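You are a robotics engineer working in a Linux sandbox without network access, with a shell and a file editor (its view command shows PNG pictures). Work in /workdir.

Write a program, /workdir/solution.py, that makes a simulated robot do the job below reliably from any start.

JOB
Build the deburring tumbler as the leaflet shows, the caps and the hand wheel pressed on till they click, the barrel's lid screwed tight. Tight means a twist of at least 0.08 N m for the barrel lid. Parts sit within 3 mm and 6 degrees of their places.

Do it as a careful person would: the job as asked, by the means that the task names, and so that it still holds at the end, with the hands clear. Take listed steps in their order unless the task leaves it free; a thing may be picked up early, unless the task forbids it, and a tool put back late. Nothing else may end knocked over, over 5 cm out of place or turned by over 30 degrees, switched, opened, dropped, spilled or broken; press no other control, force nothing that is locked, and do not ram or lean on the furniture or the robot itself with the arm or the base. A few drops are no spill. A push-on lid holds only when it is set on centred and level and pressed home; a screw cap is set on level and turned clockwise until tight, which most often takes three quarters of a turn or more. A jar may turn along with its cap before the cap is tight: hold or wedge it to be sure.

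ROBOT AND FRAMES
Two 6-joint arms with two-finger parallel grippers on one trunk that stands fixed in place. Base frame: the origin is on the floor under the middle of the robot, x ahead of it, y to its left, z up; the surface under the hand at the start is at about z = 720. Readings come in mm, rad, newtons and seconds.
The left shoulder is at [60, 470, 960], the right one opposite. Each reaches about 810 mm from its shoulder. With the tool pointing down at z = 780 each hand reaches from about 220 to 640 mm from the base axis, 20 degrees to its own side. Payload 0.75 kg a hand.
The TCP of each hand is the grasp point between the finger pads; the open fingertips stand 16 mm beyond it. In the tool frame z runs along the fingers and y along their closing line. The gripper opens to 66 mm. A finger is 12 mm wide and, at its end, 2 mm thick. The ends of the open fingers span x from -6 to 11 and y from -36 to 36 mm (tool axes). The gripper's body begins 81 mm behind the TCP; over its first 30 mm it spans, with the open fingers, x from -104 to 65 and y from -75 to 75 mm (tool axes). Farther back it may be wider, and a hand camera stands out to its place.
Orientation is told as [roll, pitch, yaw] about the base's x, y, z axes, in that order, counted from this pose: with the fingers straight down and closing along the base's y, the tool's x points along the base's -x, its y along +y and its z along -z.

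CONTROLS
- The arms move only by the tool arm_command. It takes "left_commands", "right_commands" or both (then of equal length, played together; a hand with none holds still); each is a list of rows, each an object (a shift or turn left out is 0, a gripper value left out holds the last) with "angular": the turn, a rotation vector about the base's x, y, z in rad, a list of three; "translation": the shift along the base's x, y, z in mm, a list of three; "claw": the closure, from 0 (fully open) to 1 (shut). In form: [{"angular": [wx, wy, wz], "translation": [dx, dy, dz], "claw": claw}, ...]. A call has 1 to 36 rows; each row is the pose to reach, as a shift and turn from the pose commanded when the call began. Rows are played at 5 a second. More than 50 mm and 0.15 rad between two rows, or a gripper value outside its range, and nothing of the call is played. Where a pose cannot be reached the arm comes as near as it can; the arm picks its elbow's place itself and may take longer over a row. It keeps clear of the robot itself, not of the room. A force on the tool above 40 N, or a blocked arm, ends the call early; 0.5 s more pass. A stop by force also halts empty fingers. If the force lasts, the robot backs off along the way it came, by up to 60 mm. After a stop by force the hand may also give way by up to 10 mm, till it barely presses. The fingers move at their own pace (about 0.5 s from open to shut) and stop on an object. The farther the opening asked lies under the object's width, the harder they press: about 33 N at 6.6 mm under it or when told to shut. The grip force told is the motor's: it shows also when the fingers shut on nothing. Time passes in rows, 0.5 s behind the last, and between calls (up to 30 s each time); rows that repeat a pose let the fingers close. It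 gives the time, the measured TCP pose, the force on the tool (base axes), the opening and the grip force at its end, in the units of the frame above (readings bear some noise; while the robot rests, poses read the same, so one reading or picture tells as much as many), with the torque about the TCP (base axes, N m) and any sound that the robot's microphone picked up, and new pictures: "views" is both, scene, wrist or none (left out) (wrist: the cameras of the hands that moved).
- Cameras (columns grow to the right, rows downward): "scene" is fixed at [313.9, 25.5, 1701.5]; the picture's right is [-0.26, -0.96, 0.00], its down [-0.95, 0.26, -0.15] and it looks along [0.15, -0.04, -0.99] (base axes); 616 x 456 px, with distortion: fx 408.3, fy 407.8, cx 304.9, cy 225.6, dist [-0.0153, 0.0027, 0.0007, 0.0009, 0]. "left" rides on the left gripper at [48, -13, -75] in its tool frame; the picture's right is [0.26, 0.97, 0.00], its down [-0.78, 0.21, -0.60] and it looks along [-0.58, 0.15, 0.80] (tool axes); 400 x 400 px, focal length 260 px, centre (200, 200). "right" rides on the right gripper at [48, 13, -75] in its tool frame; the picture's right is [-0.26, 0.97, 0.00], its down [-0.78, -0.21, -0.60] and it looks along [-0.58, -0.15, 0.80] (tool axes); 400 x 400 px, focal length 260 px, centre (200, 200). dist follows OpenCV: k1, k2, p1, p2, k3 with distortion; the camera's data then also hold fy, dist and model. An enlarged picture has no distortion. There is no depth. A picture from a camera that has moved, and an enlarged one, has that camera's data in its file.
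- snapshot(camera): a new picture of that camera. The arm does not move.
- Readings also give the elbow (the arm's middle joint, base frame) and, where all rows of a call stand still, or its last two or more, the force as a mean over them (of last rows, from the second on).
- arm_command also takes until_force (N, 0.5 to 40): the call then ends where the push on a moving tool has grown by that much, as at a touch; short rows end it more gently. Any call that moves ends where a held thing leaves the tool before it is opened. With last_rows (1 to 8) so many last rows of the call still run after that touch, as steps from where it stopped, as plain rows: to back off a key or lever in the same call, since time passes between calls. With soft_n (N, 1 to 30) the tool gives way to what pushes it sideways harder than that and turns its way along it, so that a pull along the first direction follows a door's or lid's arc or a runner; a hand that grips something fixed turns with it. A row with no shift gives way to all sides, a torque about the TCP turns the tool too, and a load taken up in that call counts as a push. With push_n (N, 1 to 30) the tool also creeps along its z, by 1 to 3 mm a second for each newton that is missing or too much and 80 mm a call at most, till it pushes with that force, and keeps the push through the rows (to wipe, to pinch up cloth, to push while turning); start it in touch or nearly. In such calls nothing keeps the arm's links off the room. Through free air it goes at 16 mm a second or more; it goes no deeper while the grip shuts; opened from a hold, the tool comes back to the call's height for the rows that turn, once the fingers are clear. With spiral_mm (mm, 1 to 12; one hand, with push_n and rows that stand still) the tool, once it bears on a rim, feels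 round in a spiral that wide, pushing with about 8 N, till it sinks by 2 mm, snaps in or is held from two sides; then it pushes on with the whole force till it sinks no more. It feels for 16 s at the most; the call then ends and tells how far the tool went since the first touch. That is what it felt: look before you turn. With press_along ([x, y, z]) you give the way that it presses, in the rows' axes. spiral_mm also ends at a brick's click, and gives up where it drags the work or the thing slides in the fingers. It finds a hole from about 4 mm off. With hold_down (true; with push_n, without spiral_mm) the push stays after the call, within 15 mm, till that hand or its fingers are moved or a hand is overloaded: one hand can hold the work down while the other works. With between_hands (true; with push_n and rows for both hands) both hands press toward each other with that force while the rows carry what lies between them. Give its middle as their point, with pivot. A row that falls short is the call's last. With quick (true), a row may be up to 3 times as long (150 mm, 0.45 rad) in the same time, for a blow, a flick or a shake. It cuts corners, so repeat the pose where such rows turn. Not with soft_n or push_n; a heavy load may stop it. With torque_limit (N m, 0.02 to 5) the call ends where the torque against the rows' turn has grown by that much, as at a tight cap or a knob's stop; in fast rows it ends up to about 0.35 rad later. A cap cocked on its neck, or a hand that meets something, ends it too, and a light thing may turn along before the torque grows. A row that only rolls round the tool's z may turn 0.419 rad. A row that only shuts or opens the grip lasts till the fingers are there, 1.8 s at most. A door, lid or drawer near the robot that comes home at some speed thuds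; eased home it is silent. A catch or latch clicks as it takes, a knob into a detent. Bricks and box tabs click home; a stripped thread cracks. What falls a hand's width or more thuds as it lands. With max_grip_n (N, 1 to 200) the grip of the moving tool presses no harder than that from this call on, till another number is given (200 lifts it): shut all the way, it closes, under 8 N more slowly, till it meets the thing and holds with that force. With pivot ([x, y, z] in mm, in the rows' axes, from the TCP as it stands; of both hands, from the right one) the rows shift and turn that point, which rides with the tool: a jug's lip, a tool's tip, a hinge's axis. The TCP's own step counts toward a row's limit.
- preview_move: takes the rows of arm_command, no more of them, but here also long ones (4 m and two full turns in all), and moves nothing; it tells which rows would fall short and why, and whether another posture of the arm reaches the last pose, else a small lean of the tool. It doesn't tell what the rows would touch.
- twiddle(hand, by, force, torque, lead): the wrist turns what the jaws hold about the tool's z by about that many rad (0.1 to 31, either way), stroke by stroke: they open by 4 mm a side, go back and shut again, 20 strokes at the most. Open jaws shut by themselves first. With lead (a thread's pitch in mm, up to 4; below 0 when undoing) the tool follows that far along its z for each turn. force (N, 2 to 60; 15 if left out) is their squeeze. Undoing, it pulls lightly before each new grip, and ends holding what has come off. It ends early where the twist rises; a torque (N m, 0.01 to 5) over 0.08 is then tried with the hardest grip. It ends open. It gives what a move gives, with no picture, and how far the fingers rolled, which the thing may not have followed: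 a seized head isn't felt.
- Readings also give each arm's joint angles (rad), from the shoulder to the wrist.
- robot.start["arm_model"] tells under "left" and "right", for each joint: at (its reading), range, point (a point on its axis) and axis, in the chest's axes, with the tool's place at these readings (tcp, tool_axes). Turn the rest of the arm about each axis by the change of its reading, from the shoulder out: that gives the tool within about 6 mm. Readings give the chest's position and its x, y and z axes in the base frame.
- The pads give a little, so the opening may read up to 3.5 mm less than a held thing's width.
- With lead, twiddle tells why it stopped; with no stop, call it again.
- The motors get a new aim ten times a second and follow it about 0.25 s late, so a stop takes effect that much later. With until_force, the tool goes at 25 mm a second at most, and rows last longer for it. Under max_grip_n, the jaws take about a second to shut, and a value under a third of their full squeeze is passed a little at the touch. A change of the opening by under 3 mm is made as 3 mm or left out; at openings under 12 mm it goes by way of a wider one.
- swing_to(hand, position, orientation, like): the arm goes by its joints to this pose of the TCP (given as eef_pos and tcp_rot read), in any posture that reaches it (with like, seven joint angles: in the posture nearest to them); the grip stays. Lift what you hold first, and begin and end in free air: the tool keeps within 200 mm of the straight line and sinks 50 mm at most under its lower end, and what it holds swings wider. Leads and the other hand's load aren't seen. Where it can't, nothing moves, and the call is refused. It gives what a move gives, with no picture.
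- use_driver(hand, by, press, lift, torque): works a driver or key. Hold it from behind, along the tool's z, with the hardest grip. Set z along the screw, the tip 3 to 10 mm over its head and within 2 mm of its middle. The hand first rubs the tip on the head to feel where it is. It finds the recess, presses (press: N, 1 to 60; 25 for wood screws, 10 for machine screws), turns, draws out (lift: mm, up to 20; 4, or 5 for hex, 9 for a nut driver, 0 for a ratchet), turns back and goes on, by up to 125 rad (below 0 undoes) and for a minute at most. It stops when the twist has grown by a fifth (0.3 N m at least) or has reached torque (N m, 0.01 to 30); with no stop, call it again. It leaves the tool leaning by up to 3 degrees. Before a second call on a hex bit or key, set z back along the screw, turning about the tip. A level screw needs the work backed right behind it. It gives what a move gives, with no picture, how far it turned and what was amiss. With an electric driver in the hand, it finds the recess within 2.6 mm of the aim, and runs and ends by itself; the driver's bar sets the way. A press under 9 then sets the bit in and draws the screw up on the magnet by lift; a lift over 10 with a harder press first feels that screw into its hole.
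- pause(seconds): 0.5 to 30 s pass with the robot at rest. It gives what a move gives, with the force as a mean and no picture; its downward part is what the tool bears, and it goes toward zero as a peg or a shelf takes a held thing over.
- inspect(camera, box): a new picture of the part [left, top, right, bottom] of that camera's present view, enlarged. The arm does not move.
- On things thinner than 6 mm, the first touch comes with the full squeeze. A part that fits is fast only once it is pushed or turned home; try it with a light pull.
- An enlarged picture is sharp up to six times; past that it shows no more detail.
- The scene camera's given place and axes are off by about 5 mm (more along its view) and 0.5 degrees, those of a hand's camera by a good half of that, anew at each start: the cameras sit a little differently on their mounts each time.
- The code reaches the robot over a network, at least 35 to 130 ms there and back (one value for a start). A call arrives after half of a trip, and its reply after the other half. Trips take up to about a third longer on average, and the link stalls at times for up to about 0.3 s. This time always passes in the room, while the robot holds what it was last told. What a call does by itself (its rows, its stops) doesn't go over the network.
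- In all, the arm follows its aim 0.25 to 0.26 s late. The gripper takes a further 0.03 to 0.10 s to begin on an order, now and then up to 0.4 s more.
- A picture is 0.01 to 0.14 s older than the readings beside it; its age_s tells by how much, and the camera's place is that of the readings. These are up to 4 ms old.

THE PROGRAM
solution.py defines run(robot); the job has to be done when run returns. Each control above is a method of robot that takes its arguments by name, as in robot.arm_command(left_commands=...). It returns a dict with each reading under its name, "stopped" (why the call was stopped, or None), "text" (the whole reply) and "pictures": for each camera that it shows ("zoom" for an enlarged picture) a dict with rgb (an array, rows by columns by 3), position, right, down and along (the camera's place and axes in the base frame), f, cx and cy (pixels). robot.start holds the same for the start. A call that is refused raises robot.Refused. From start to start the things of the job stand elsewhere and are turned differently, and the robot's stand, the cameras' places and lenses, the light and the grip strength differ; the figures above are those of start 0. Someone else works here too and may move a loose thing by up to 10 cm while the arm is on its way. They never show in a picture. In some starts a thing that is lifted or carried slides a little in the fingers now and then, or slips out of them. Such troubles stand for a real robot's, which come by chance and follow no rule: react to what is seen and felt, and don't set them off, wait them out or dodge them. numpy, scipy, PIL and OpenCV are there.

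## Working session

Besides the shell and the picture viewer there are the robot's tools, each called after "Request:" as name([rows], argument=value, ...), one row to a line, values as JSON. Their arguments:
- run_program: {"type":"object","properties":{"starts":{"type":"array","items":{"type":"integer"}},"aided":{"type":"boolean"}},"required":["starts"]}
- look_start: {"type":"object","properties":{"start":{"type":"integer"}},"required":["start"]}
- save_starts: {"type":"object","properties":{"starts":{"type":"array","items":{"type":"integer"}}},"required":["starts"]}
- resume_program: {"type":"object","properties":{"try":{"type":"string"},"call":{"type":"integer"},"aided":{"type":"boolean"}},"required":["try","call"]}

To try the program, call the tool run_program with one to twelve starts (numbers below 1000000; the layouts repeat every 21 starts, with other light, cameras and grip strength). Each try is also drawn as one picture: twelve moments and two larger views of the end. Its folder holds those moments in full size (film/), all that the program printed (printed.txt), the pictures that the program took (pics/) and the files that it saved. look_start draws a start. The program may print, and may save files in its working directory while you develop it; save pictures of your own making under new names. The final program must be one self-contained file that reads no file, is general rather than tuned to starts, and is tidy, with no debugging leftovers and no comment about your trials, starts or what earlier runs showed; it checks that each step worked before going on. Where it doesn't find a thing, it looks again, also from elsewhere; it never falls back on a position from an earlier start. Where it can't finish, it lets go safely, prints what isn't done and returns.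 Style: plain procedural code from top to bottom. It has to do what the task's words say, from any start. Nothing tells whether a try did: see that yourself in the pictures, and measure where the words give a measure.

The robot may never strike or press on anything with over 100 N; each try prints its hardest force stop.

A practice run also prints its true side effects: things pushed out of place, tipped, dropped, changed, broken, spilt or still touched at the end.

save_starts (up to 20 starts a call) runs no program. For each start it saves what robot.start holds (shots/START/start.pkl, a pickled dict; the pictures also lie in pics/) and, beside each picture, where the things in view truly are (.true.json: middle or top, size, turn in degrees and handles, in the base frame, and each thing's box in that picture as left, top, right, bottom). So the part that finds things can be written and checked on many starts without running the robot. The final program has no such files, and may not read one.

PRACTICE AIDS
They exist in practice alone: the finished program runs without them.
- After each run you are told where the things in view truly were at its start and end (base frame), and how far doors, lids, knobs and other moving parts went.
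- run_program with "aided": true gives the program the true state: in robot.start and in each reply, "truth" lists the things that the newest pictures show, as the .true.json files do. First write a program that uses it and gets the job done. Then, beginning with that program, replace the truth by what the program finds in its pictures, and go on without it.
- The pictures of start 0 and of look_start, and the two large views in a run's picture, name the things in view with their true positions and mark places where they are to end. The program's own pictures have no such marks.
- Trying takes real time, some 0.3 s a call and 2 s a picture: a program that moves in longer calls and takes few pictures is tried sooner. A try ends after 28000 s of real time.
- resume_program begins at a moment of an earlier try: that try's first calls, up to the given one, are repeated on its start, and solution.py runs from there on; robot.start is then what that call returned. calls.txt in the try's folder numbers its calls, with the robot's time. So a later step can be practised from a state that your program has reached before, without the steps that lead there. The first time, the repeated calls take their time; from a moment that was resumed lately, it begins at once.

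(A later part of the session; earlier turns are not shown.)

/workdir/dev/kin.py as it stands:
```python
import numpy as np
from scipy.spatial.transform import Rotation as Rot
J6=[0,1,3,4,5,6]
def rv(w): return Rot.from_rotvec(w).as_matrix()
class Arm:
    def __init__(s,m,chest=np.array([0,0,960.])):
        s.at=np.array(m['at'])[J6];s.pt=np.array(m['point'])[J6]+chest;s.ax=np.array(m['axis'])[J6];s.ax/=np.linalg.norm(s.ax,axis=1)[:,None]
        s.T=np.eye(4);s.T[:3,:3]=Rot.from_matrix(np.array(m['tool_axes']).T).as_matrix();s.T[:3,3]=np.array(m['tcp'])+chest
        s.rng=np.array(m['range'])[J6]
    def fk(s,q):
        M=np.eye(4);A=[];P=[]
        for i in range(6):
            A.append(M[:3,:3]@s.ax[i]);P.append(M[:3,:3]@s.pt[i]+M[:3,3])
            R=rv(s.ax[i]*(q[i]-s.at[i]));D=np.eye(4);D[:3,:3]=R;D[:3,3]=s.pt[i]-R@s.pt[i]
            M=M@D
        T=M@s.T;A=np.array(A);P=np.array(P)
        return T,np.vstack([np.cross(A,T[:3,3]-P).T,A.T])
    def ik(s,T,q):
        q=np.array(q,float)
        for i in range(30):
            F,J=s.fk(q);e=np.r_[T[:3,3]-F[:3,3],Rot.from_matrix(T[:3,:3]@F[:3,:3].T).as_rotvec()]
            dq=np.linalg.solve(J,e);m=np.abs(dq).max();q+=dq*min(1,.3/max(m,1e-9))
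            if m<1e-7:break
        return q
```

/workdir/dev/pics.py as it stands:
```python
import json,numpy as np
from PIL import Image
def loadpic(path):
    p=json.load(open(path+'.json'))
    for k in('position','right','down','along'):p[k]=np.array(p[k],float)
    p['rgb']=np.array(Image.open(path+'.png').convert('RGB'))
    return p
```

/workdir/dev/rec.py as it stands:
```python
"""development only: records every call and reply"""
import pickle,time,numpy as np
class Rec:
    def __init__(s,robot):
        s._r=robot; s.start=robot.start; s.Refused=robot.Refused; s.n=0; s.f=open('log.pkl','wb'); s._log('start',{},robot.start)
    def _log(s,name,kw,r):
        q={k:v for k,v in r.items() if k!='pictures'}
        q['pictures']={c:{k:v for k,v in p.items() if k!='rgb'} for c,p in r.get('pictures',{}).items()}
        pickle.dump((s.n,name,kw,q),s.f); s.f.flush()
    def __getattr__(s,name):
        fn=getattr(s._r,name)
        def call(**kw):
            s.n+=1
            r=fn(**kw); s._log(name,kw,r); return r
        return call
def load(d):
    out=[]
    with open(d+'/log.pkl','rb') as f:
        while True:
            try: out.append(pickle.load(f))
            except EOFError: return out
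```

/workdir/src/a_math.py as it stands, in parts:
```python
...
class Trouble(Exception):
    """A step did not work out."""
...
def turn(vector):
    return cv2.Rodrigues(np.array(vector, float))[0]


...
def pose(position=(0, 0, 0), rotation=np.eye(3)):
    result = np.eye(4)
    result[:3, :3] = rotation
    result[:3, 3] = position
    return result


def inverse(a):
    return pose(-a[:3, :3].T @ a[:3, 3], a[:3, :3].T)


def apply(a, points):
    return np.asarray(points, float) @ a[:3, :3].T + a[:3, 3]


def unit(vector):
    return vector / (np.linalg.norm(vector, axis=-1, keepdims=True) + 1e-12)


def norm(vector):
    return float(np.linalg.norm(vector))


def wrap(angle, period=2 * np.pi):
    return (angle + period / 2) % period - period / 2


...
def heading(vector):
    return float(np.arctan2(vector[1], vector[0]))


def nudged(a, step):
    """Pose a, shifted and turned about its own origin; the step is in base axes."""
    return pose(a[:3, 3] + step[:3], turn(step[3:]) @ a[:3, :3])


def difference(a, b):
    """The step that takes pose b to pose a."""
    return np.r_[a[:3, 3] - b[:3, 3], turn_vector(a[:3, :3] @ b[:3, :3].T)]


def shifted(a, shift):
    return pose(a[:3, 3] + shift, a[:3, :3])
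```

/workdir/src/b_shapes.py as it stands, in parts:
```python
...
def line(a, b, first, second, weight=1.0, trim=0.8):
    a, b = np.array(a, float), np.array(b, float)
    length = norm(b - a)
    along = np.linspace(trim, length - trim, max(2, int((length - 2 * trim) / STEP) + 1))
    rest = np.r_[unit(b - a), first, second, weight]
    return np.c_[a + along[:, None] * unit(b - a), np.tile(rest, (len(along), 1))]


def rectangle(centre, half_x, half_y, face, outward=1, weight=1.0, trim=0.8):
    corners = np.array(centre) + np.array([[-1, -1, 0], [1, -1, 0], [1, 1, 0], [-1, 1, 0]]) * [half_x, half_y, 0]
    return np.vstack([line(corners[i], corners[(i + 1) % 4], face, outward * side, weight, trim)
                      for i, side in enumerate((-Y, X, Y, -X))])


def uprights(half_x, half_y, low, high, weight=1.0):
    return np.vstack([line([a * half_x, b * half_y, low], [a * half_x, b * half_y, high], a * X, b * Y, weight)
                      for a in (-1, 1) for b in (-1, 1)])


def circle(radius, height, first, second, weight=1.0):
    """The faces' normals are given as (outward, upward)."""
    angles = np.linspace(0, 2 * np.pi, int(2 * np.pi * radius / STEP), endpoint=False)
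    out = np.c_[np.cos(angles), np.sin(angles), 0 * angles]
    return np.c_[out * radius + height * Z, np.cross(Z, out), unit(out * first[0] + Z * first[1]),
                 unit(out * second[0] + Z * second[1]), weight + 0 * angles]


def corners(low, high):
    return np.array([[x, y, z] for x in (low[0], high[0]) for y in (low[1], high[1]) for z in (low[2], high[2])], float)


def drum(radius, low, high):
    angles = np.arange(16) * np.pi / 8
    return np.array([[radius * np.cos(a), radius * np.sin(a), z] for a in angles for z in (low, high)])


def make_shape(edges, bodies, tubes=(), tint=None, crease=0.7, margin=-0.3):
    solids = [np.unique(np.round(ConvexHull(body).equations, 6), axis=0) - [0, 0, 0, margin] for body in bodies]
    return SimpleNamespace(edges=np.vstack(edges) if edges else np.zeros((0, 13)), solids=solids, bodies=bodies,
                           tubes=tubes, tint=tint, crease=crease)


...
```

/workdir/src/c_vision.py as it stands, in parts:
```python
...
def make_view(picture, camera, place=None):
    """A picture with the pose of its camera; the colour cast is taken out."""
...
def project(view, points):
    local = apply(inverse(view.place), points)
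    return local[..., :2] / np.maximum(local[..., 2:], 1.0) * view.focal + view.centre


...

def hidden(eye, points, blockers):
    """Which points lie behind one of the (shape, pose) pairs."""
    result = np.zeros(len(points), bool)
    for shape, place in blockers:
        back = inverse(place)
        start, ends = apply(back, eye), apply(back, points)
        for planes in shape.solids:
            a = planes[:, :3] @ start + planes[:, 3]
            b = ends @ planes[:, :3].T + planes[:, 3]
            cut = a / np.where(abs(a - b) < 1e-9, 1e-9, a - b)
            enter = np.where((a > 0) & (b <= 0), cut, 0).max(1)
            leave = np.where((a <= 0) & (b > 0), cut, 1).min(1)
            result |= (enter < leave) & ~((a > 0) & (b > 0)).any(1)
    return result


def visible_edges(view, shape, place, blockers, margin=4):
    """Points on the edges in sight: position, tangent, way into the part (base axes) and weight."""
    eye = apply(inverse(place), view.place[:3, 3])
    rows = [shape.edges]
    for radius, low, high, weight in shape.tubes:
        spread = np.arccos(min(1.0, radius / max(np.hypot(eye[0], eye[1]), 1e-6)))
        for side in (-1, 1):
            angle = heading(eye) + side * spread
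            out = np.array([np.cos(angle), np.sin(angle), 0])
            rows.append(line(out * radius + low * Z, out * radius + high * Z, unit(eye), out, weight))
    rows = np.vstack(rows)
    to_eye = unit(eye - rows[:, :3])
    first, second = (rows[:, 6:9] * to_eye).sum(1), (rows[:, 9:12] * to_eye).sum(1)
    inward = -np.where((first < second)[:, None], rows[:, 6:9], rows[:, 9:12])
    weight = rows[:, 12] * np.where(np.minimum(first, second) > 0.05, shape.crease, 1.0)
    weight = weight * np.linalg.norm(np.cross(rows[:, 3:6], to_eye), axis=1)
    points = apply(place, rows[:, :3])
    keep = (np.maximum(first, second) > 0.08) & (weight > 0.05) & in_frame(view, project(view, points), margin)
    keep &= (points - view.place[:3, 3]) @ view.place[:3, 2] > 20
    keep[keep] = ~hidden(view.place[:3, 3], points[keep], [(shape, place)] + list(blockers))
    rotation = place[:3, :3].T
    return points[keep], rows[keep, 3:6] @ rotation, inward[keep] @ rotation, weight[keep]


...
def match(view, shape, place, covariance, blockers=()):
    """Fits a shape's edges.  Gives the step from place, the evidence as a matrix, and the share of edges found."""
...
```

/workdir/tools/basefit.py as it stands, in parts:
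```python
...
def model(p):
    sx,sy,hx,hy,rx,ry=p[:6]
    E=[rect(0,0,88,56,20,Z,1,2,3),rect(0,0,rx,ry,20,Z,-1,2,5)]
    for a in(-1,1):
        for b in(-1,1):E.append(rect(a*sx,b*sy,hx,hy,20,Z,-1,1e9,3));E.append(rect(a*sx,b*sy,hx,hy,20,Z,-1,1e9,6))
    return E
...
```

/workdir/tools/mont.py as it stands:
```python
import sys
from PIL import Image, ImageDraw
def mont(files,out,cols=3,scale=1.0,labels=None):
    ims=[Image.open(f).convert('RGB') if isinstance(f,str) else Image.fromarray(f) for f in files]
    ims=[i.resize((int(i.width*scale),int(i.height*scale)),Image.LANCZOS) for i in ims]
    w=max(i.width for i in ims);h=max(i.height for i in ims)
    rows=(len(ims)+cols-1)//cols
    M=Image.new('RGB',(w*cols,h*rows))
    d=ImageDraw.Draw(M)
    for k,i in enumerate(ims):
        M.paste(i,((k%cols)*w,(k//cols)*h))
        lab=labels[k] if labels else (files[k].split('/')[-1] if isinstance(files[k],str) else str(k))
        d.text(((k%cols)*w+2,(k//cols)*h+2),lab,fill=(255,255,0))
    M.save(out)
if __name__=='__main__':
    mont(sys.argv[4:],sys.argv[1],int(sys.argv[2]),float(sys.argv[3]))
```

View /workdir/v/a.png

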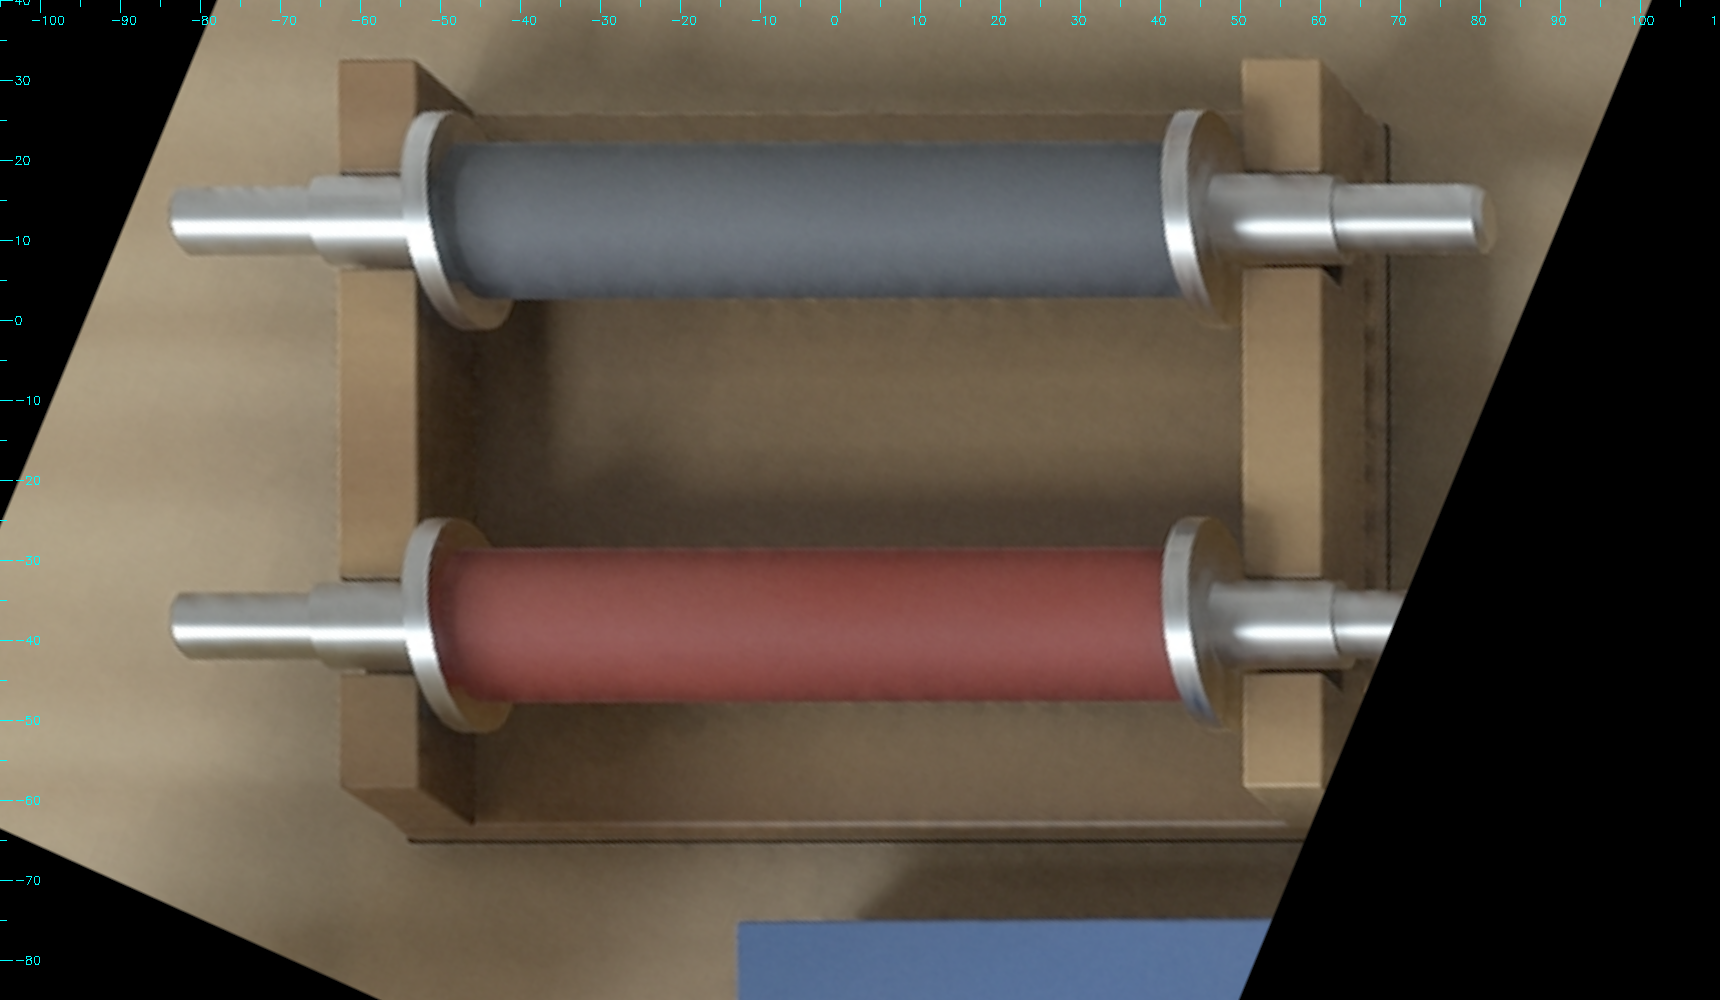

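```bash
cd /workdir; python3 - <<'E'
s=open('src/b_shapes.py').read()
i=s.index('def make_shape')
s=s[:i]+'''def make_shape(edges, bodies, tubes=(), tint=None, crease=0.7):
    solids = [np.unique(np.round(ConvexHull(body).equations, 6), axis=0) for body in bodies]
    points = np.vstack(bodies)
    middle = (points.min(0) + points.max(0)) / 2
    return SimpleNamespace(edges=np.vstack(edges) if edges else np.zeros((0, 13)), solids=solids, bodies=bodies,
                           tubes=tubes, tint=tint, crease=crease, middle=middle,
                           radius=np.linalg.norm(points - middle, axis=1).max())


def disc(radius, low, high, weight=1.0):
    """Both rims of a round body."""
    return np.vstack([circle(radius, low, (1, 0), (0, -1), weight), circle(radius, high, (1, 0), (0, 1), weight)])


def block_shape(slot=4.4, floor=33.5):
    edges = [uprights(7.95, 11.95, 0, 46), rectangle([0, 0, 0], 7.95, 11.95, -Z)]
    for side in (-1, 1):
        edges.append(rectangle([0, side * (11.95 + slot) / 2, 45.95], 7.95, (11.95 - slot) / 2, Z))
        edges += [line([end * 7.95, side * slot, floor + slot], [end * 7.95, side * slot, 46], end * X, -side * Y, 0.6)
                  for end in (-1, 1)]
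    return make_shape(edges, [corners([-8, -12, 0], [8, 12, floor]), corners([-8, -12, 0], [8, -slot, 46]),
                              corners([-8, slot, 0], [8, 12, 46])], tint="pale", crease=0.5)


def cap_shape(length=10.9, width=14.9, leg=12.4, lip=6.0):
    edges = [rectangle([0, 0, 11.9], length, width, Z), uprights(length, width, 0, 11.9, 0.7)]
    for side in (-1, 1):
        edges += [line([-length, side * width, 0], [length, side * width, 0], side * Y, -Z),
                  line([side * length, -leg, lip], [side * length, leg, lip], side * X, -Z, 0.6)]
        edges += [line([end * length, side * leg, 0], [end * length, side * leg, lip], end * X, -side * Y, 0.6)
                  for end in (-1, 1)]
    return make_shape(edges, [corners([-11, -15, lip], [11, 15, 12]), corners([-11, -15, 0], [11, -leg, 12]),
                              corners([-11, leg, 0], [11, 15, 12])], tint="orange")


def roller_shape(end, tint):
    """The axis is z, from the short end to the end given."""
    parts = [(9, -46, 46), (12.5, -49, -46), (12.5, 46, 49), (5, -63.3, 63.3), (4, -81, end)]
    edges = [disc(12.5, -49, -46), disc(12.5, 46, 49), disc(5, -63.3, 63.3, 0.6), disc(4, -81, end)]
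    tubes = [(9, -46, 46, 1.0), (5, -63.3, -49, 0.6), (5, 49, 63.3, 0.6), (4, -81, -63.3, 0.6), (4, 63.3, end, 0.6)]
    return make_shape(edges, [drum(*part) for part in parts], tubes, tint)


def barrel_shape(wall=82.0, shoulder=85.5, flat=24.0, neck=13.0, top=97.5):
    edges = [circle(28, 0.5, (1, 0), (0, -1)), circle(28, wall, (1, 0), (0.7, 0.7)),
             circle(flat, shoulder, (0.7, 0.7), (0, 1), 0.6), circle(neck, top, (1, 0), (0, 1))]
    return make_shape(edges, [np.vstack([drum(28, 0, wall), drum(flat, 0, shoulder)]), drum(neck, shoulder, top)],
                      [(28, 1, wall, 1.0), (neck, shoulder, top, 1.0)], "yellow", 0.5)


def wheel_shape(rim=19.4, hub=8.0, under=8.0):
    return make_shape([disc(rim, under, 17.9), circle(hub, 0, (1, 0), (0, -1))], [drum(20, under, 18), drum(hub, 0, under)],
                      [(rim, under, 18, 1.0), (hub, 0, under, 1.0)], "black", 0.3)


def lid_shape(rim=16.3, top=13.9):
    return make_shape([disc(rim, 0, top)], [drum(16.5, 0, 14)], [(rim, 0, top, 1.0)], "black", 0.4)


def pan_shape(length=51.5, width=28.5, top=19.5):
    edges = [rectangle([0, 0, top], length, width, Z, trim=4), rectangle([0, 0, 0.5], length, width, -Z, weight=0.5, trim=4)]
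    return make_shape(edges, [corners([-length, -width, 0], [length, width, 20])])


def hand_shape(width):
    """The hand in the tool's frame: two fingers, the body, the camera and the wrist."""
    edges, bodies = [], []
    for side in (-1, 1):
        spots = np.array([[-1.3, 0, 16], [9.17, 0.31, 16], [-24.3, 6.22, -50], [17.81, 21.99, -30], [9.17, 0, 16],
                          [-1.3, 1, 16], [-24.3, 31, -50], [21.5, 31, -50], [21.5, 6.2, -50],
                          [-25, 8, -81], [22, 8, -81], [-25, 40, -81], [22, 40, -81]])
        spots[:, 1] = side * (spots[:, 1] + width / 2 + 0.14)
        bodies.append(spots)
        edges += [line(spots[0], spots[4], -side * Y, Z), line(spots[0], spots[2], -side * Y, -X),
                  line(spots[1], spots[3], X, side * Y)]
    bodies += [corners([-35, -75, -125], [35, 75, -81]), corners([-104, -35, -150], [0, 35, -81]),
               corners([45, -40, -115], [65, 40, -78]), corners([-35, -45, -230], [35, 45, -125])]
    return make_shape(edges, bodies)


SOCKETS = [(-72.0, 21.0), (-72.0, -21.0), (72.0, 21.0), (72.0, -21.0)]
BASE = make_shape(
    [rectangle([0, 0, 20], 87.9, 55.9, Z), rectangle([0, 0, 0], 88, 56, -Z, weight=0.3), uprights(87.9, 55.9, 0, 20),
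     rectangle([0, 0, 20], 52.7, 29.7, Z, -1, trim=4)]
    + [rectangle([x, y, 20], 8.55, 12.55, Z, -1, trim=1.5) for x, y in SOCKETS],
    [corners([-88, -56, 0], [88, 56, 20])], tint="blue")
SHAPES = {"base": BASE, "pan": pan_shape(), "block": block_shape(), "drive": roller_shape(103, None),
          "idle": roller_shape(81, None), "cap": cap_shape(), "wheel": wheel_shape(), "barrel": barrel_shape(),
          "lid": lid_shape()}
'''
open('src/b_shapes.py','w').write(s)
s=open('src/c_vision.py').read()
s=s.replace('''def hidden(eye, points, blockers):''','''def hidden(eye, points, blockers, margin):''')
s=s.replace('''            a = planes[:, :3] @ start + planes[:, 3]
            b = ends @ planes[:, :3].T + planes[:, 3]''','''            a = planes[:, :3] @ start + planes[:, 3] - margin
            b = ends @ planes[:, :3].T + planes[:, 3] - margin''')
s=s.replace('''    keep[keep] = ~hidden(view.place[:3, 3], points[keep], [(shape, place)] + list(blockers))
''','''    keep[keep] = ~hidden(view.place[:3, 3], points[keep], [(shape, place)], -0.35)
    keep[keep] = ~hidden(view.place[:3, 3], points[keep], blockers, 0.6)
''')
open('src/c_vision.py','w').write(s)
E
cat > src/d_arms.py <<'E'

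# ---------------------------------------------------------------- the arms' geometry

JOINTS = [0, 1, 3, 4, 5, 6]
FLIP = np.diag([-1.0, 1.0, -1.0])


def chain(arm, joints):
    """The tool's pose, and each joint's axis and a point on it."""
    motion, axes, points = np.eye(4), np.empty((6, 3)), np.empty((6, 3))
    for i in range(6):
        axes[i], points[i] = motion[:3, :3] @ arm.axes[i], apply(motion, arm.points[i])
        rotation = turn(arm.axes[i] * joints[i])
        motion = motion @ pose(arm.points[i] - rotation @ arm.points[i], rotation)
    return motion @ arm.tool, axes, points


def forward(arm, joints):
    return chain(arm, joints)[0]


def jacobian(arm, joints, pivot=None):
    tool, axes, points = chain(arm, joints)
    return np.vstack([np.cross(axes, (tool[:3, 3] if pivot is None else pivot) - points).T, axes.T])


def make_arm(model, chest):
    at = np.array(model["at"])[JOINTS]
    axes = Rotation.from_matrix(np.array(model["tool_axes"]).T).as_matrix()
    arm = SimpleNamespace(axes=unit(np.array(model["axis"])[JOINTS]) @ chest[:3, :3].T,
                          points=apply(chest, np.array(model["point"])[JOINTS]), tool=chest @ pose(model["tcp"], axes),
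                          limits=np.array(model["range"])[JOINTS], joints=at, offsets=np.zeros(6), lag=np.zeros(6))
    arm.tool, arm.axes, arm.points = chain(arm, -at)
    arm.shoulder = arm.points[1]
    arm.upper, arm.lower = arm.points[2] - arm.points[1], arm.points[4] - arm.points[2]
    arm.wrist = apply(inverse(arm.tool), arm.points[4])
    return arm


def refine(arm, target, joints):
    """The joints near the given ones that bring the tool to the target."""
    for _ in range(8):
        slope = jacobian(arm, joints) * np.array([1, 1, 1, 200, 200, 200])[:, None]
        miss = difference(target, forward(arm, joints)) * [1, 1, 1, 200, 200, 200]
        if abs(miss).max() < 0.01:
            break
        joints = joints + np.linalg.solve(slope.T @ slope + 4 * np.eye(6), slope.T @ miss)
    return joints


def posture(arm, target, near=np.zeros(6), reach=598.0):
    """Joints that bring the tool to the target with the elbow up, or None."""
    way = apply(target, arm.wrist) - arm.shoulder
    span, flat, upper, lower = norm(way), norm(way[:2]), norm(arm.upper), norm(arm.lower)
    if not 200 < span < reach:
        return None
    rise = np.arctan2(way[2], flat) + np.arccos((upper ** 2 + span ** 2 - lower ** 2) / (2 * upper * span))
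    fall = np.arctan2(way[2] - upper * np.sin(rise), flat - upper * np.cos(rise))
    ahead = np.cross(arm.axes[1], Z)
    second = np.arctan2(arm.upper[2], arm.upper @ ahead) - rise
    third = wrap(np.arctan2(arm.lower[2], arm.lower @ ahead) - fall - second)
    joints = np.array([wrap(heading(way) - heading(ahead)), second, third, 0, 0, 0])
    tool, axes, _ = chain(arm, joints)
    frame = np.c_[axes[3], axes[4], np.cross(axes[3], axes[4])]
    m = frame.T @ target[:3, :3] @ tool[:3, :3].T @ frame
    roll, bend, spin = np.arctan2(m[1, 0], -m[2, 0]), np.arccos(np.clip(m[0, 0], -1, 1)), np.arctan2(m[0, 1], m[0, 2])
    if abs(wrap(roll - near[3])) > np.pi / 2:
        roll, bend, spin = wrap(roll + np.pi), -bend, wrap(spin + np.pi)
    joints[3:] = roll, bend, spin
    if np.any(joints < arm.limits[:, 0] + 0.05) or np.any(joints > arm.limits[:, 1] - 0.05):
        return None
    return joints


def aimed(azimuth, tilt, spin=0.0):
    """The tool's axes: fingers down, swung outward by tilt, facing along azimuth, spun about the fingers."""
    return turn(Z * azimuth) @ turn(-Y * tilt) @ FLIP @ turn(Z * spin)


def bearing(hand, point):
    return heading(point - S.arms[hand].shoulder)
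E
cat > src/e_world.py <<'E'

# ---------------------------------------------------------------- what is where
# Each thing has a pose relative to its parent: the table, the base, or a hand.  One Kalman filter holds
# the errors of all these poses (in each thing's own axes) and the offsets of the arms' joints.

def spread(shift, angle):
    return np.r_[np.broadcast_to(shift, 3), np.broadcast_to(angle, 3) * DEG]


def new_slot(sigma):
    start = len(S.covariance)
    S.covariance = np.pad(S.covariance, (0, 6))
    S.covariance[start:, start:] = np.diag(np.square(sigma))
    return slice(start, start + 6)


def settle(name, parent, local, sigma, shape=None):
    """Takes a thing to be at this pose in its parent, whatever was known before."""
    if name not in S.things:
        S.things[name] = SimpleNamespace(slot=new_slot(sigma), shape=shape)
    thing = S.things[name]
    thing.parent, thing.local = parent, local
    S.covariance[thing.slot], S.covariance[:, thing.slot] = 0, 0
    loosen(name, sigma)


def loosen(name, sigma):
    slot = S.things[name].slot
    S.covariance[slot, slot] += np.diag(np.square(sigma))


def place(name):
    if name is None:
        return np.eye(4)
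    if name in HANDS:
        return forward(S.arms[name], S.arms[name].joints + S.arms[name].offsets) @ S.things[name].local
    return place(S.things[name].parent) @ S.things[name].local


def middle(name):
    return apply(place(name), S.things[name].shape.middle)


def lever(frame, pivot):
    """Takes a step in a frame's own axes to a step about the pivot, in base axes."""
    rotation = frame[:3, :3]
    return np.block([[rotation, np.cross(rotation.T, pivot - frame[:3, 3]).T], [np.zeros((3, 3)), rotation]])


def sensitivity(name, pivot):
    """How a thing moves with each of the filter's unknowns."""
    result = np.zeros((6, len(S.covariance)))
    while name is not None:
        result[:, S.things[name].slot] = lever(place(name), pivot)
        if name in HANDS:
            arm = S.arms[name]
            result[:, arm.slot] = jacobian(arm, arm.joints + arm.offsets, pivot)
        name = S.things[name].parent
    return result


def relative(name, other):
    pivot = place(name)[:3, 3]
    return sensitivity(name, pivot) - sensitivity(other, pivot)


def doubt(name, other):
    """The covariance of one thing's pose as seen from another."""
    slope = relative(name, other)
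    return slope @ S.covariance @ slope.T


def learn(slope, evidence, pull):
    """Takes in a measurement of slope @ unknowns, given as an information matrix and vector."""
    cross = S.covariance @ slope.T
    gain = cross @ np.linalg.inv(np.eye(len(slope)) + evidence @ slope @ cross)
    change = gain @ pull
    S.covariance = S.covariance - gain @ evidence @ cross.T
    S.covariance = (S.covariance + S.covariance.T) / 2
    for thing in S.things.values():
        step = change[thing.slot]
        thing.local = thing.local @ pose(step[:3], turn(step[3:]))
    for arm in S.arms.values():
        arm.offsets = arm.offsets + change[arm.slot]


def rewrite(name, rows):
    """Makes a thing's errors the given combination of the present unknowns."""
    change = np.eye(len(S.covariance))
    change[S.things[name].slot] = rows
    S.covariance = change @ S.covariance @ change.T


def adopt(name, parent):
    """From now on the thing moves with this parent."""
    now, thing = place(name), S.things[name]
    rewrite(name, np.linalg.solve(lever(now, now[:3, 3]), relative(name, parent)))
    thing.parent, thing.local = parent, inverse(place(parent)) @ now


def relabel(name, change):
    """Gives a thing other axes, as its symmetry allows."""
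    thing = S.things[name]
    rows = np.zeros((6, len(S.covariance)))
    rows[:, thing.slot] = np.linalg.inv(lever(change, np.zeros(3)))
    rewrite(name, rows)
    thing.local = thing.local @ change


def take_readings(reply):
    S.readings.update({key: value for key, value in reply.items() if key != "pictures"})
    for hand in HANDS:
        if hand + "_eef_pos" not in reply:
            continue
        arm, thing = S.arms[hand], S.things[hand]
        told = pose(reply[hand + "_eef_pos"], Rotation.from_euler("xyz", reply[hand + "_tcp_rot"]).as_matrix() @ FLIP)
        joints = refine(arm, told, np.array(reply[hand + "_joint angles"])[JOINTS])
        kept = np.exp(-norm(joints - arm.joints) / 0.6)
        arm.joints, arm.told = joints, told
        rewrite(hand, np.eye(len(S.covariance))[thing.slot] * kept)
        loosen(hand, FLEX * np.sqrt(1 - kept ** 2))
        thing.local = nudged(np.eye(4), difference(thing.local, np.eye(4)) * kept)
        if reply[hand + "_grip_width"] != arm.width:
            arm.width = reply[hand + "_grip_width"]
            thing.shape = hand_shape(arm.width)
    return reply


FLEX = spread(0.7, 0.25)


def set_up(robot):
    start = robot.start
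    S.robot, S.readings, S.things, S.arms, S.covariance = robot, {}, {}, {}, np.zeros((0, 0))
    S.balance = {camera: np.ones(3, np.float32) for camera in HANDS + ("scene",)}
    S.lenses = {camera: make_view(picture, camera) for camera, picture in start["pictures"].items()}
    chest = pose(start["chest position"], Rotation.from_matrix(np.array(start["chest axes"]).T).as_matrix())
    for hand in HANDS:
        arm = S.arms[hand] = make_arm(start["arm_model"][hand], chest)
        arm.slot, arm.width = new_slot(np.array([1.2, 1.5, 1.5, 2.8, 2.8, 2.8]) * DEG), None
        settle(hand, None, np.eye(4), FLEX)
    take_readings(start)
    for hand in HANDS:
        settle(hand + " camera", hand, inverse(S.arms[hand].told) @ S.lenses[hand].place, spread(3.0, 0.3))
    settle("scene camera", None, S.lenses["scene"].place, spread([5, 5, 10], 0.5))
    settle("table", None, pose([0, 0, TABLE]), spread([0, 0, 2], 0))


TABLE = 720.0


# ---------------------------------------------------------------- looking

def snapshot(camera):
    return make_view(take_readings(S.robot.snapshot(camera=camera))["pictures"][camera], camera)


def close_up(camera, points, border=8.0):
    """An enlarged picture that holds the points, with a border in mm."""
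    lens = S.lenses[camera]
    lens.place = place(camera + " camera")
    pixels = project(lens, points)
    size = np.array(lens.image.shape[1::-1], float)
    extent = np.ptp(pixels, axis=0) + 2 * border * lens.focal / norm(np.mean(points, 0) - lens.place[:3, 3])
    box = size * np.clip((extent / size).max(), 1 / 6, 1)
    low = np.clip((pixels.min(0) + pixels.max(0) - box) / 2, 0, size - box)
    reply = S.robot.inspect(camera=camera, box=[int(value) for value in np.r_[low, low + box]])
    return make_view(reply["pictures"]["zoom"], camera)


def in_the_way(view, name):
    """The other things that may hide part of this one."""
    eye, target, own = view.place[:3, 3], middle(name), S.things[name].shape.radius
    result = []
    for other, thing in S.things.items():
        if thing.shape and other != name:
            along = np.clip((middle(other) - eye) @ unit(target - eye), 0, norm(target - eye))
            if norm(middle(other) - eye - along * unit(target - eye)) < own + thing.shape.radius:
                result.append((thing.shape, place(other)))
    return result


def observe(view, name, least=0.4):
    """Fits a thing in a picture and learns from it.  Gives the share of its edges found, None if out of sight."""
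    view.place = place(view.camera + " camera")
    slope = relative(name, view.camera + " camera")
    floor = np.diag(spread(0.08, 0.06) ** 2)
    prior = slope @ S.covariance @ slope.T + floor
    step, evidence, share, length = match(view, S.things[name].shape, place(name), prior, in_the_way(view, name))
    if length < 15:
        return None
    if share >= least:
        soften = np.linalg.inv(np.eye(6) + evidence @ floor)
        learn(slope, soften @ evidence, soften @ (evidence + np.linalg.inv(prior)) @ step)
    return share
E
cat > src/f_motion.py <<'E'

# ---------------------------------------------------------------- moving
# A joint moves only when its aim leads it by its friction's worth, so each aim is set ahead by that much.

BAND = np.array([2.5, 14.0, 8.5, 4.0, 4.5, 3.5]) * 1e-3


def joints_for(hand, target, near=None):
    """The readings at which the hand truly is at the target."""
    arm = S.arms[hand]
    flange = target @ inverse(S.things[hand].local)
    joints = posture(arm, flange, arm.joints if near is None else near, 603.0)
    if joints is None:
        raise Trouble(f"the {hand} arm cannot reach {np.round(target[:3, 3])}")
    return refine(arm, flange, joints) - arm.offsets


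def command(aims, claw=None, **options):
    """Plays a list of joint aims for each hand that is given."""
    before = {hand: S.arms[hand].joints + S.arms[hand].lag for hand in aims}
    for hand, path in aims.items():
        start = forward(S.arms[hand], before[hand])
        steps = [difference(forward(S.arms[hand], joints), start) for joints in path]
        options[hand + "_commands"] = [dict(translation=step[:3].tolist(), angular=step[3:].tolist(),
                                            **({} if claw is None else {"claw": claw})) for step in steps]
    reply = take_readings(S.robot.arm_command(**options))
    for hand, path in aims.items():
        S.arms[hand].lag = path[-1] - S.arms[hand].joints
    return reply


def lead(hand, path):
    """The aims under which the joints follow a path."""
    arm = S.arms[hand]
    lag, last, aims = np.clip(arm.lag, -BAND, BAND), arm.joints, []
    for joints in path:
        lag = np.clip(lag + 6 * (joints - last), -BAND, BAND)
        aims.append(joints + lag)
        last = joints
    return aims


def paced(hand, path, pace):
    """Points along a joint path, one for each row, that start and stop gently."""
    arm = S.arms[hand]
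    path = np.vstack([arm.joints, path])
    poses = [forward(arm, joints) for joints in path]
    steps = np.array([difference(b, a) for a, b in zip(poses, poses[1:])])
    rows = np.r_[0, np.cumsum(np.max([np.linalg.norm(steps[:, :3], axis=1) / pace,
                                      np.linalg.norm(steps[:, 3:], axis=1) / min(0.11, pace / 150),
                                      abs(np.diff(path, axis=0)).max(1) / 0.15], axis=0) + 1e-6)]
    count = int(np.ceil(rows[-1])) + 2
    speed = np.minimum(1.0, np.minimum(np.arange(count) + 1, count - np.arange(count)) / 3)
    marks = np.cumsum(speed) / speed.sum() * rows[-1]
    return np.array([np.interp(marks, rows, column) for column in path.T]).T


def follow(hand, path, pace=30.0, claw=None):
    """Moves through free air along a joint path, at about pace mm a row."""
    arm = S.arms[hand]
    aims = lead(hand, paced(hand, path, pace))
    for part in np.array_split(aims, (len(aims) + 35) // 36):
        reply = command({hand: part}, claw)
        if reply["stopped"]:
            arm.lag = np.zeros(6)
            raise Trouble(f"the {hand} arm was stopped: {reply['stopped']}")
    arm.lag = np.clip(arm.lag, -1.3 * BAND, 1.3 * BAND)


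def straight(hand, start, end, near):
    """A joint path that takes the tool along a line."""
    step = difference(end, start)
    count = int(max(norm(step[:3]) / 20, norm(step[3:]) / 0.08)) + 1
    path = []
    for share in np.arange(1, count + 1) / count:
        near = joints_for(hand, nudged(start, step * share), near)
        path.append(near)
    return path


def move(hand, target, pace=20.0, claw=None):
    follow(hand, straight(hand, place(hand), target, S.arms[hand].joints), pace, claw)


def swing(hand, target, pace=35.0, claw=None):
    """Goes to a pose with all joints turning evenly."""
    goal = joints_for(hand, target, np.zeros(6))
    follow(hand, np.linspace(S.arms[hand].joints, goal, 13)[1:], pace, claw)


def set_claw(hand, width, **options):
    arm = S.arms[hand]
    return command({hand: [arm.joints + arm.lag]}, float(np.clip(1 - width / 66, 0, 1)), **options)
E
cat > dev/dev.py <<'E'
"""development harness: loads the sources, records calls"""
import glob,sys,pickle,json,time,os
sys.path[:0]=['/workdir/dev','/workdir/tools']
from PIL import Image
import rec
np.set_printoptions(linewidth=200,suppress=True,precision=2)
BT=pose([491,-110,720],turn([0,0,-135*DEG]))
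LOG=open('dev.txt','w') if '/runs/' in os.getcwd() else sys.stdout
def say(*a): print(f'[{getattr(S.robot,"n",0)}]',*a,file=LOG,flush=True)
def fmt(d): return str(np.r_[d[:3],d[3:]/DEG].round(2))
def overlay(view,items,blockers=(),k=2,gam=.8,col=(255,0,255),crop=None):
    im=cv2.resize((255*(np.clip(view.image,0,255)/255)**gam).astype(np.uint8),None,fx=k,fy=k,interpolation=cv2.INTER_CUBIC)
    A=[]
    for it in items:
        if isinstance(it,str): sh,pl,bl=S.things[it].shape,place(it),in_the_way(view,it)
        else: (sh,pl),bl=it,list(blockers)
        P=visible_edges(view,sh,pl,bl)[0]
        for u in project(view,P):
            cv2.circle(im,tuple(np.round(((u+.5)*k-.5)*16).astype(int)),8,col,-1,cv2.LINE_AA,4);A.append(u*k)
    if crop and A:
        A=np.array(A);lo=np.maximum(A.min(0)-crop,0).astype(int);hi=(A.max(0)+crop).astype(int);im=im[lo[1]:hi[1],lo[0]:hi[0]]
    return im
def shot(view,names,tag='',k=2):
    view.place=place(view.camera+' camera')
    Image.fromarray(overlay(view,names,k=k)).save(f'o{S.robot.n:04d}{tag}.jpg',quality=88)
def from_truth(truth):
    """puts the parts where the truth says"""
    kinds={'chip pan':'pan','bearing block':'block','drive roller':'drive','idle roller':'idle','tumbler barrel':'barrel','bearing cap':'cap','hand wheel':'wheel','barrel lid':'lid','tumbler base':'base'}
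    n={}
    for t in truth:
        k=kinds.get(t['name'])
        if not k: continue
        n[k]=n.get(k,0)+1;name=f'{k} {n[k]}' if k in('block','cap') else k
        c=np.array(t['centre']);R=turn(Z*t['yaw']*DEG)
        if k in('drive','idle'):
            a=turn(Z*(t['yaw']+90)*DEG)@X
            if a@BT[:3,0]<0:a=-a
            T=pose(c-a*(11 if k=='drive' else 0)-TABLE*Z,np.c_[Z,np.cross(a,Z),a]);sg=spread([.3,.6,.6],[.6,.1,.1])
        else: T=pose([c[0],c[1],0],R);sg=spread([.5,.5,.03],[.03,.03,.5])
        settle(name,'table',T,sg,SHAPES[k])
E
cat > dev/load.py <<'E'
import glob
for _f in sorted(glob.glob('/workdir/src/*.py'))+['/workdir/dev/dev.py']: exec(compile(open(_f).read(),_f,'exec'))
from pics import loadpic
from mont import mont
S.balance={k:np.ones(3,np.float32) for k in('left','right','scene')}
S.robot=None
def runpics(d):
    L=rec.load(d);fs=sorted(glob.glob(d+'/pics/*.png'));groups={}
    for f in fs: groups.setdefault(f.split('/')[-1].split('_')[0],[]).append(f[:-4])
    groups=[groups[k] for k in sorted(groups,key=int)]
    i=0;state={}
    for n,name,kw,r in L:
        state=dict(state,**{k:v for k,v in r.items() if k!='pictures'})
        if r['pictures']:
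            for c in r['pictures']:
                f=[f for f in groups[i] if f.endswith(c)][0]
                yield n,(kw['camera'] if c=='zoom' else c),c=='zoom',f,state
            i+=1
E
cat > tools/t1.py <<'E'
exec(open('/workdir/dev/load.py').read())
st=pickle.load(open('shots/4/start.pkl','rb'))
set_up(SimpleNamespace(start=st))
for h in HANDS:
    a=S.arms[h];print(a.axes,a.points,a.wrist,a.tool,sep='\n')
    print(a.joints,posture(a,a.told),fmt(difference(forward(a,posture(a,a.told)),a.told)))
    print(S.things[h+' camera'].local)
    T=pose([500,-100,800],aimed(.5,1.5,.3));q=posture(a,T);print(q,fmt(difference(forward(a,q),T)))
    v=S.lenses[h];t=time.time();print(observe(v,h),time.time()-t);print(S.things[h+' camera'].local[:3,3],np.sqrt(np.diag(doubt(h+' camera',h))))
E
python3 tools/t1.py
```

```text
[[ 0.  0. -1.]
 [ 0.  1.  0.]
 [ 0.  1.  0.]
 [-0.  0. -1.]
 [-0.  1. -0.]
 [-0.  0. -1.]]
[[  60.    470.1   912.  ]
 [  60.    470.1   960.  ]
 [ 119.56  470.11 1259.97]
 [ 119.53  470.12 1459.94]
 [ 119.56  470.08 1559.89]
 [ 119.47  470.08 1664.61]]
[  -0.02    0.01 -199.73]
[[   1.      0.     -0.    119.42]
 [  -0.      1.     -0.    470.06]
 [   0.      0.      1.   1759.62]
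 [   0.      0.      0.      1.  ]]
[1.06 0.35 1.11 0.   1.7  1.06] [-1.07  0.35  1.11 -0.02  1.68 -1.07] [  0.01 797.62   0.    -0.    -0.     0.  ]
[[  0.26  -0.77  -0.58  48.81]
 [  0.97   0.2    0.15 -11.81]
 [ -0.    -0.6    0.8  -73.86]
 [  0.     0.     0.     1.  ]]Traceback (most recent call last):
  File "/workdir/tools/t1.py", line 8, in <module>
    T=pose([500,-100,800],aimed(.5,1.5,.3));q=posture(a,T);print(q,fmt(difference(forward(a,q),T)))
                                                                                  ~~~~~~~^^^^^
  File "/workdir/src/d_arms.py", line 19, in forward
    return chain(arm, joints)[0]
           ~~~~~^^^^^^^^^^^^^
  File "/workdir/src/d_arms.py", line 13, in chain
    rotation = turn(arm.axes[i] * joints[i])
                                  ~~~~~~^^^
TypeError: 'NoneType' object is not subscriptable
```

```bash
cd /workdir; sed -i 's/joints = np.array(\[wrap(heading(way) - heading(ahead)), second/joints = np.array([wrap(heading(way) - heading(ahead)) * arm.axes[0, 2], second/' src/d_arms.py; sed -i 's/;print(a.axes,a.points,a.wrist,a.tool,sep=.\\n.)//' tools/t1.py; python3 tools/t1.py
```

```text
[1.06 0.35 1.11 0.   1.7  1.06] [1.07 0.35 1.11 0.   1.7  1.06] [-0.06 -0.1  -0.   -0.    0.    0.  ]
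[[  0.26  -0.77  -0.58  48.81]
 [  0.97   0.2    0.15 -11.81]
 [ -0.    -0.6    0.8  -73.86]
 [  0.     0.     0.     1.  ]]Traceback (most recent call last):
  File "/workdir/tools/t1.py", line 8, in <module>
    T=pose([500,-100,800],aimed(.5,1.5,.3));q=posture(a,T);print(q,fmt(difference(forward(a,q),T)))
                                                                                  ~~~~~~~^^^^^
  File "/workdir/src/d_arms.py", line 19, in forward
    return chain(arm, joints)[0]
           ~~~~~^^^^^^^^^^^^^
  File "/workdir/src/d_arms.py", line 13, in chain
    rotation = turn(arm.axes[i] * joints[i])
                                  ~~~~~~^^^
TypeError: 'NoneType' object is not subscriptable
```

```bash
cd /workdir; sed -i 's/T=pose(\[500,-100,800\],aimed(.5,1.5,.3))/T=pose([500,a.shoulder[1]*.3,800],aimed(-np.sign(a.shoulder[1])*.5,1.5,.3))/' tools/t1.py; python3 tools/t1.py
mkdir -p exp; cat > tools/build.py <<'E'
import sys,glob
s=''.join(open(f).read() for f in sorted(glob.glob('/workdir/src/*.py')))
if len(sys.argv)>1: s+='\n'+open('/workdir/dev/dev.py').read()+'\n'+''.join(open(f).read()+'\n' for f in sys.argv[1:])
compile(s,'solution.py','exec')
open('/workdir/solution.py','w').write(s)
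E
cat > exp/e1.py <<'E'
def gaze(hand,point,azimuth,tilt,distance,spin=0.):
    R=aimed(azimuth,tilt,spin);cam=pose([0,0,0],R)@S.things[hand+' camera'].local
    return pose(point-cam[:3,2]*distance-cam[:3,3],R)
def see(hand,names,zoom=None,tag=''):
    v=snapshot(hand)
    for n in [hand]+names:
        a=inverse(place(hand+' camera'))@place(n);sh=observe(v,n);b=inverse(place(hand+' camera'))@place(n)
        say('see',hand,n,sh and round(sh,2),fmt(difference(b,a)))
    shot(v,[hand]+names,tag)
    S.views.append((S.robot.n,hand,v,{n:place(n) for n in S.things}))
    if zoom:
        z=close_up(hand,apply(place(zoom),np.vstack(S.things[zoom].shape.bodies)));shot(z,[zoom],tag)
        S.views.append((S.robot.n,hand,z,{n:place(n) for n in S.things}))
def go(hand,T):
    swing(hand,T);say('go',hand,fmt(difference(place(hand),T)),S.arms[hand].joints)
def run(robot):
    robot=rec.Rec(robot);set_up(robot);S.views=[]
    go('left',pose([350,400,1000],aimed(-.2,0)));go('right',pose([300,-560,1000],aimed(-.3,0)))
    r=robot.snapshot(camera='scene');from_truth(r['truth']);say(list(S.things))
    v=close_up('scene',apply(place('base'),corners([-280,-170,0],[260,170,0])))
    for n in S.things:
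        if S.things[n].shape and n not in HANDS: say(n,observe(v,n))
    shot(v,[n for n in S.things if S.things[n].shape],k=3)
    B=place('base');c=apply(B,[0,0,20])
    for h,views in(('right',[(0,0,260,0),(.5,.1,200,0),(-.5,.1,200,0),(0,-.35,190,0),(0,.3,200,.3)]),('left',[(0,.2,260,0),(.5,.4,200,0),(-.5,.4,200,0),(0,.15,230,-.3)])):
        for az,tilt,d,spin in views:
            try: go(h,gaze(h,c,bearing(h,c)+az,tilt,d,spin))
            except Trouble as e: say(e);continue
            see(h,['base'],'base' if az==0 else None)
        say('offsets',S.arms[h].offsets/DEG,S.things[h+' camera'].local[:3,3])
        names=['pan','cap 1','wheel','lid','drive'] if h=='right' else ['block 1','barrel','pan']
        for n in names:
            p=middle(n)
            for az,tilt in((0,-.1),(.5,.5),(-.5,.6)):
                try:
                    T=gaze(h,p,bearing(h,p)+az,tilt,190 if n in('barrel','drive','pan') else 150);T[2,3]=max(T[2,3],790 if h=='right' else 850)
                    move(h,shifted(place(h),Z*max(0,860-place(h)[2,3])))
                    go(h,shifted(T,Z*max(0,860-T[2,3])));move(h,T);say('mv',fmt(difference(place(h),T)))
                except Trouble as e: say(e);continue
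                see(h,[n],n)
        move(h,shifted(place(h),Z*80))
        if h=='right': go('right',pose([300,-560,1000],aimed(-.3,0)))
    go('left',pose([330,190,930],aimed(-1.1,.9)))
    for az,tilt in((.75,0),(-.8+1.57*2-.4,0),(-.4,0),(.75,1.5)):
        try: go('right',pose([440,-110,860],aimed(az,tilt)))
        except Trouble as e: say(e);continue
        see('left',['right'])
    for x in S.views: x[2].maps={}
    pickle.dump(S.views,open('views.pkl','wb'))
E
python3 tools/build.py exp/e1.py
```

```text
[1.06 0.35 1.11 0.   1.7  1.06] [1.07 0.35 1.11 0.   1.7  1.06] [-0.06 -0.1  -0.   -0.    0.    0.  ]
[[  0.26  -0.77  -0.58  48.81]
 [  0.97   0.2    0.15 -11.81]
 [ -0.    -0.6    0.8  -73.86]
 [  0.     0.     0.     1.  ]]
[ 0.72  0.89  1.97  0.24 -1.23 -0.37] [ 0. -0.  0.  0. -0. -0.]
None 0.14042878150939941
[ 48.81 -11.81 -73.86] [3.   3.   3.   0.01 0.01 0.01]
[0.51 0.22 1.52 0.   1.42 0.5 ] [0.51 0.22 1.52 0.   1.42 0.5 ] [-0.03  0.07  0.    0.    0.   -0.  ]
[[ -0.26  -0.78  -0.58  48.34]
 [  0.97  -0.21  -0.15  12.17]
 [ -0.    -0.6    0.8  -74.84]
 [  0.     0.     0.     1.  ]]
[ 0.72  0.89  1.97  0.23 -1.23  0.23] [-0.03  0.06  0.01 -0.   -0.    0.  ]
0.9557430435334047 0.1681058406829834
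[ 47.22  12.1  -71.52] [0.26 0.38 0.37 0.   0.   0.  ]
```

Request:
run_program(starts=[1], aided=true)

```text
start 1: the program crashed; ended at 6 s after 3 calls; force stops 0; side effects: none; picture: runs/008_start1/film.png
truly, at the start (base frame, mm): chip pan middle [417.0, -24.0, 730.0], turned -139.0 degrees; bearing block middle [493.0, 60.0, 743.0], turned -160.0 degrees; bearing block middle [559.0, 113.0, 743.0], turned -155.0 degrees; bearing block middle [637.0, 132.0, 743.0], turned -101.0 degrees; bearing block middle [538.0, 42.0, 743.0], turned -110.0 degrees; drive roller middle [602.0, -129.0, 740.0], turned 135.0 degrees; idle roller middle [645.0, -157.0, 740.0], turned 135.0 degrees; tumbler barrel middle [628.0, 3.0, 769.0], turned 65.0 degrees; bearing cap middle [288.0, -267.0, 726.0], turned -162.0 degrees; bearing cap middle [324.0, -89.0, 726.0], turned -145.0 degrees; bearing cap middle [239.0, -137.0, 726.0], turned -129.0 degrees; bearing cap middle [331.0, -206.0, 726.0], turned -167.0 degrees; hand wheel middle [390.0, -230.0, 729.0], turned 65.0 degrees; barrel lid middle [475.0, -296.0, 727.0], turned 62.0 degrees; leaflet middle [669.0, -332.0, 853.0], turned -137.0 degrees; tumbler base middle [491.0, -110.0, 730.0], turned -135.0 degrees
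truly, at the end (base frame, mm): chip pan middle [417.0, -24.0, 730.0], turned -139.0 degrees; bearing block middle [493.0, 60.0, 743.0], turned -160.0 degrees; bearing block middle [559.0, 113.0, 743.0], turned -155.0 degrees; bearing block middle [637.0, 132.0, 743.0], turned -101.0 degrees; bearing block middle [538.0, 42.0, 743.0], turned -110.0 degrees; drive roller middle [602.0, -129.0, 740.0], turned 135.0 degrees; idle roller middle [645.0, -157.0, 740.0], turned 135.0 degrees; tumbler barrel middle [628.0, 3.0, 769.0], turned 65.0 degrees; bearing cap middle [288.0, -267.0, 726.0], turned -162.0 degrees; bearing cap middle [324.0, -89.0, 726.0], turned -145.0 degrees; bearing cap middle [239.0, -137.0, 726.0], turned -129.0 degrees; bearing cap middle [331.0, -206.0, 726.0], turned -167.0 degrees; hand wheel middle [390.0, -230.0, 729.0], turned 65.0 degrees; barrel lid middle [475.0, -296.0, 727.0], turned 62.0 degrees
Traceback (most recent call last):
  File "solution.py", line 867, in run
    v=close_up('scene',apply(place('base'),corners([-280,-170,0],[260,170,0])))
                             ~~~~~^^^^^^^^
  File "solution.py", line 554, in place
    return place(S.things[name].parent) @ S.things[name].local
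                 ~~~~~~~~^^^^^^
KeyError: 'base'
```

```bash
cd /workdir; python3 - <<'E'
s=open('src/b_shapes.py').read()
s=s.replace('''def hand_shape(width):
    """The hand in the tool's frame: two fingers, the body, the camera and the wrist."""''','''def finger_shape(width):
    """Both fingers in the tool's frame."""''')
s=s.replace('''    bodies += [corners([-35, -75, -125], [35, 75, -81]), corners([-104, -35, -150], [0, 35, -81]),
               corners([45, -40, -115], [65, 40, -78]), corners([-35, -45, -230], [35, 45, -125])]
    return make_shape(edges, bodies)

''','''    return make_shape(edges, bodies)


HAND = make_shape([], [corners([-35, -75, -125], [35, 75, -81]), corners([-104, -35, -150], [0, 35, -81]),
                       corners([45, -40, -115], [65, 40, -78]), corners([-35, -45, -230], [35, 45, -125])])''')
open('src/b_shapes.py','w').write(s)
s=open('src/e_world.py').read()
s=s.replace("thing.shape = hand_shape(arm.width)",'S.things[hand + " fingers"].shape = finger_shape(arm.width)')
s=s.replace('''        settle(hand, None, np.eye(4), FLEX)
''','''        settle(hand, None, np.eye(4), FLEX, HAND)
        settle(hand + " fingers", hand, np.eye(4), np.zeros(6))
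''')
s=s.replace("if thing.shape and other != name:","if thing.shape and other not in (name, view.camera):")
open('src/e_world.py','w').write(s)
s=open('exp/e1.py').read()
s=s.replace("[hand]+names","[hand+' fingers']+names").replace("r=robot.snapshot(camera='scene');from_truth(r['truth']);say(list(S.things))","from_truth(robot.start['truth'])").replace("n not in HANDS: say","S.things[n].parent=='table': say").replace("see('left',['right'])","see('left',['right fingers'])")
open('exp/e1.py','w').write(s)
E
python3 tools/build.py exp/e1.py
```

```text
(no output)
```

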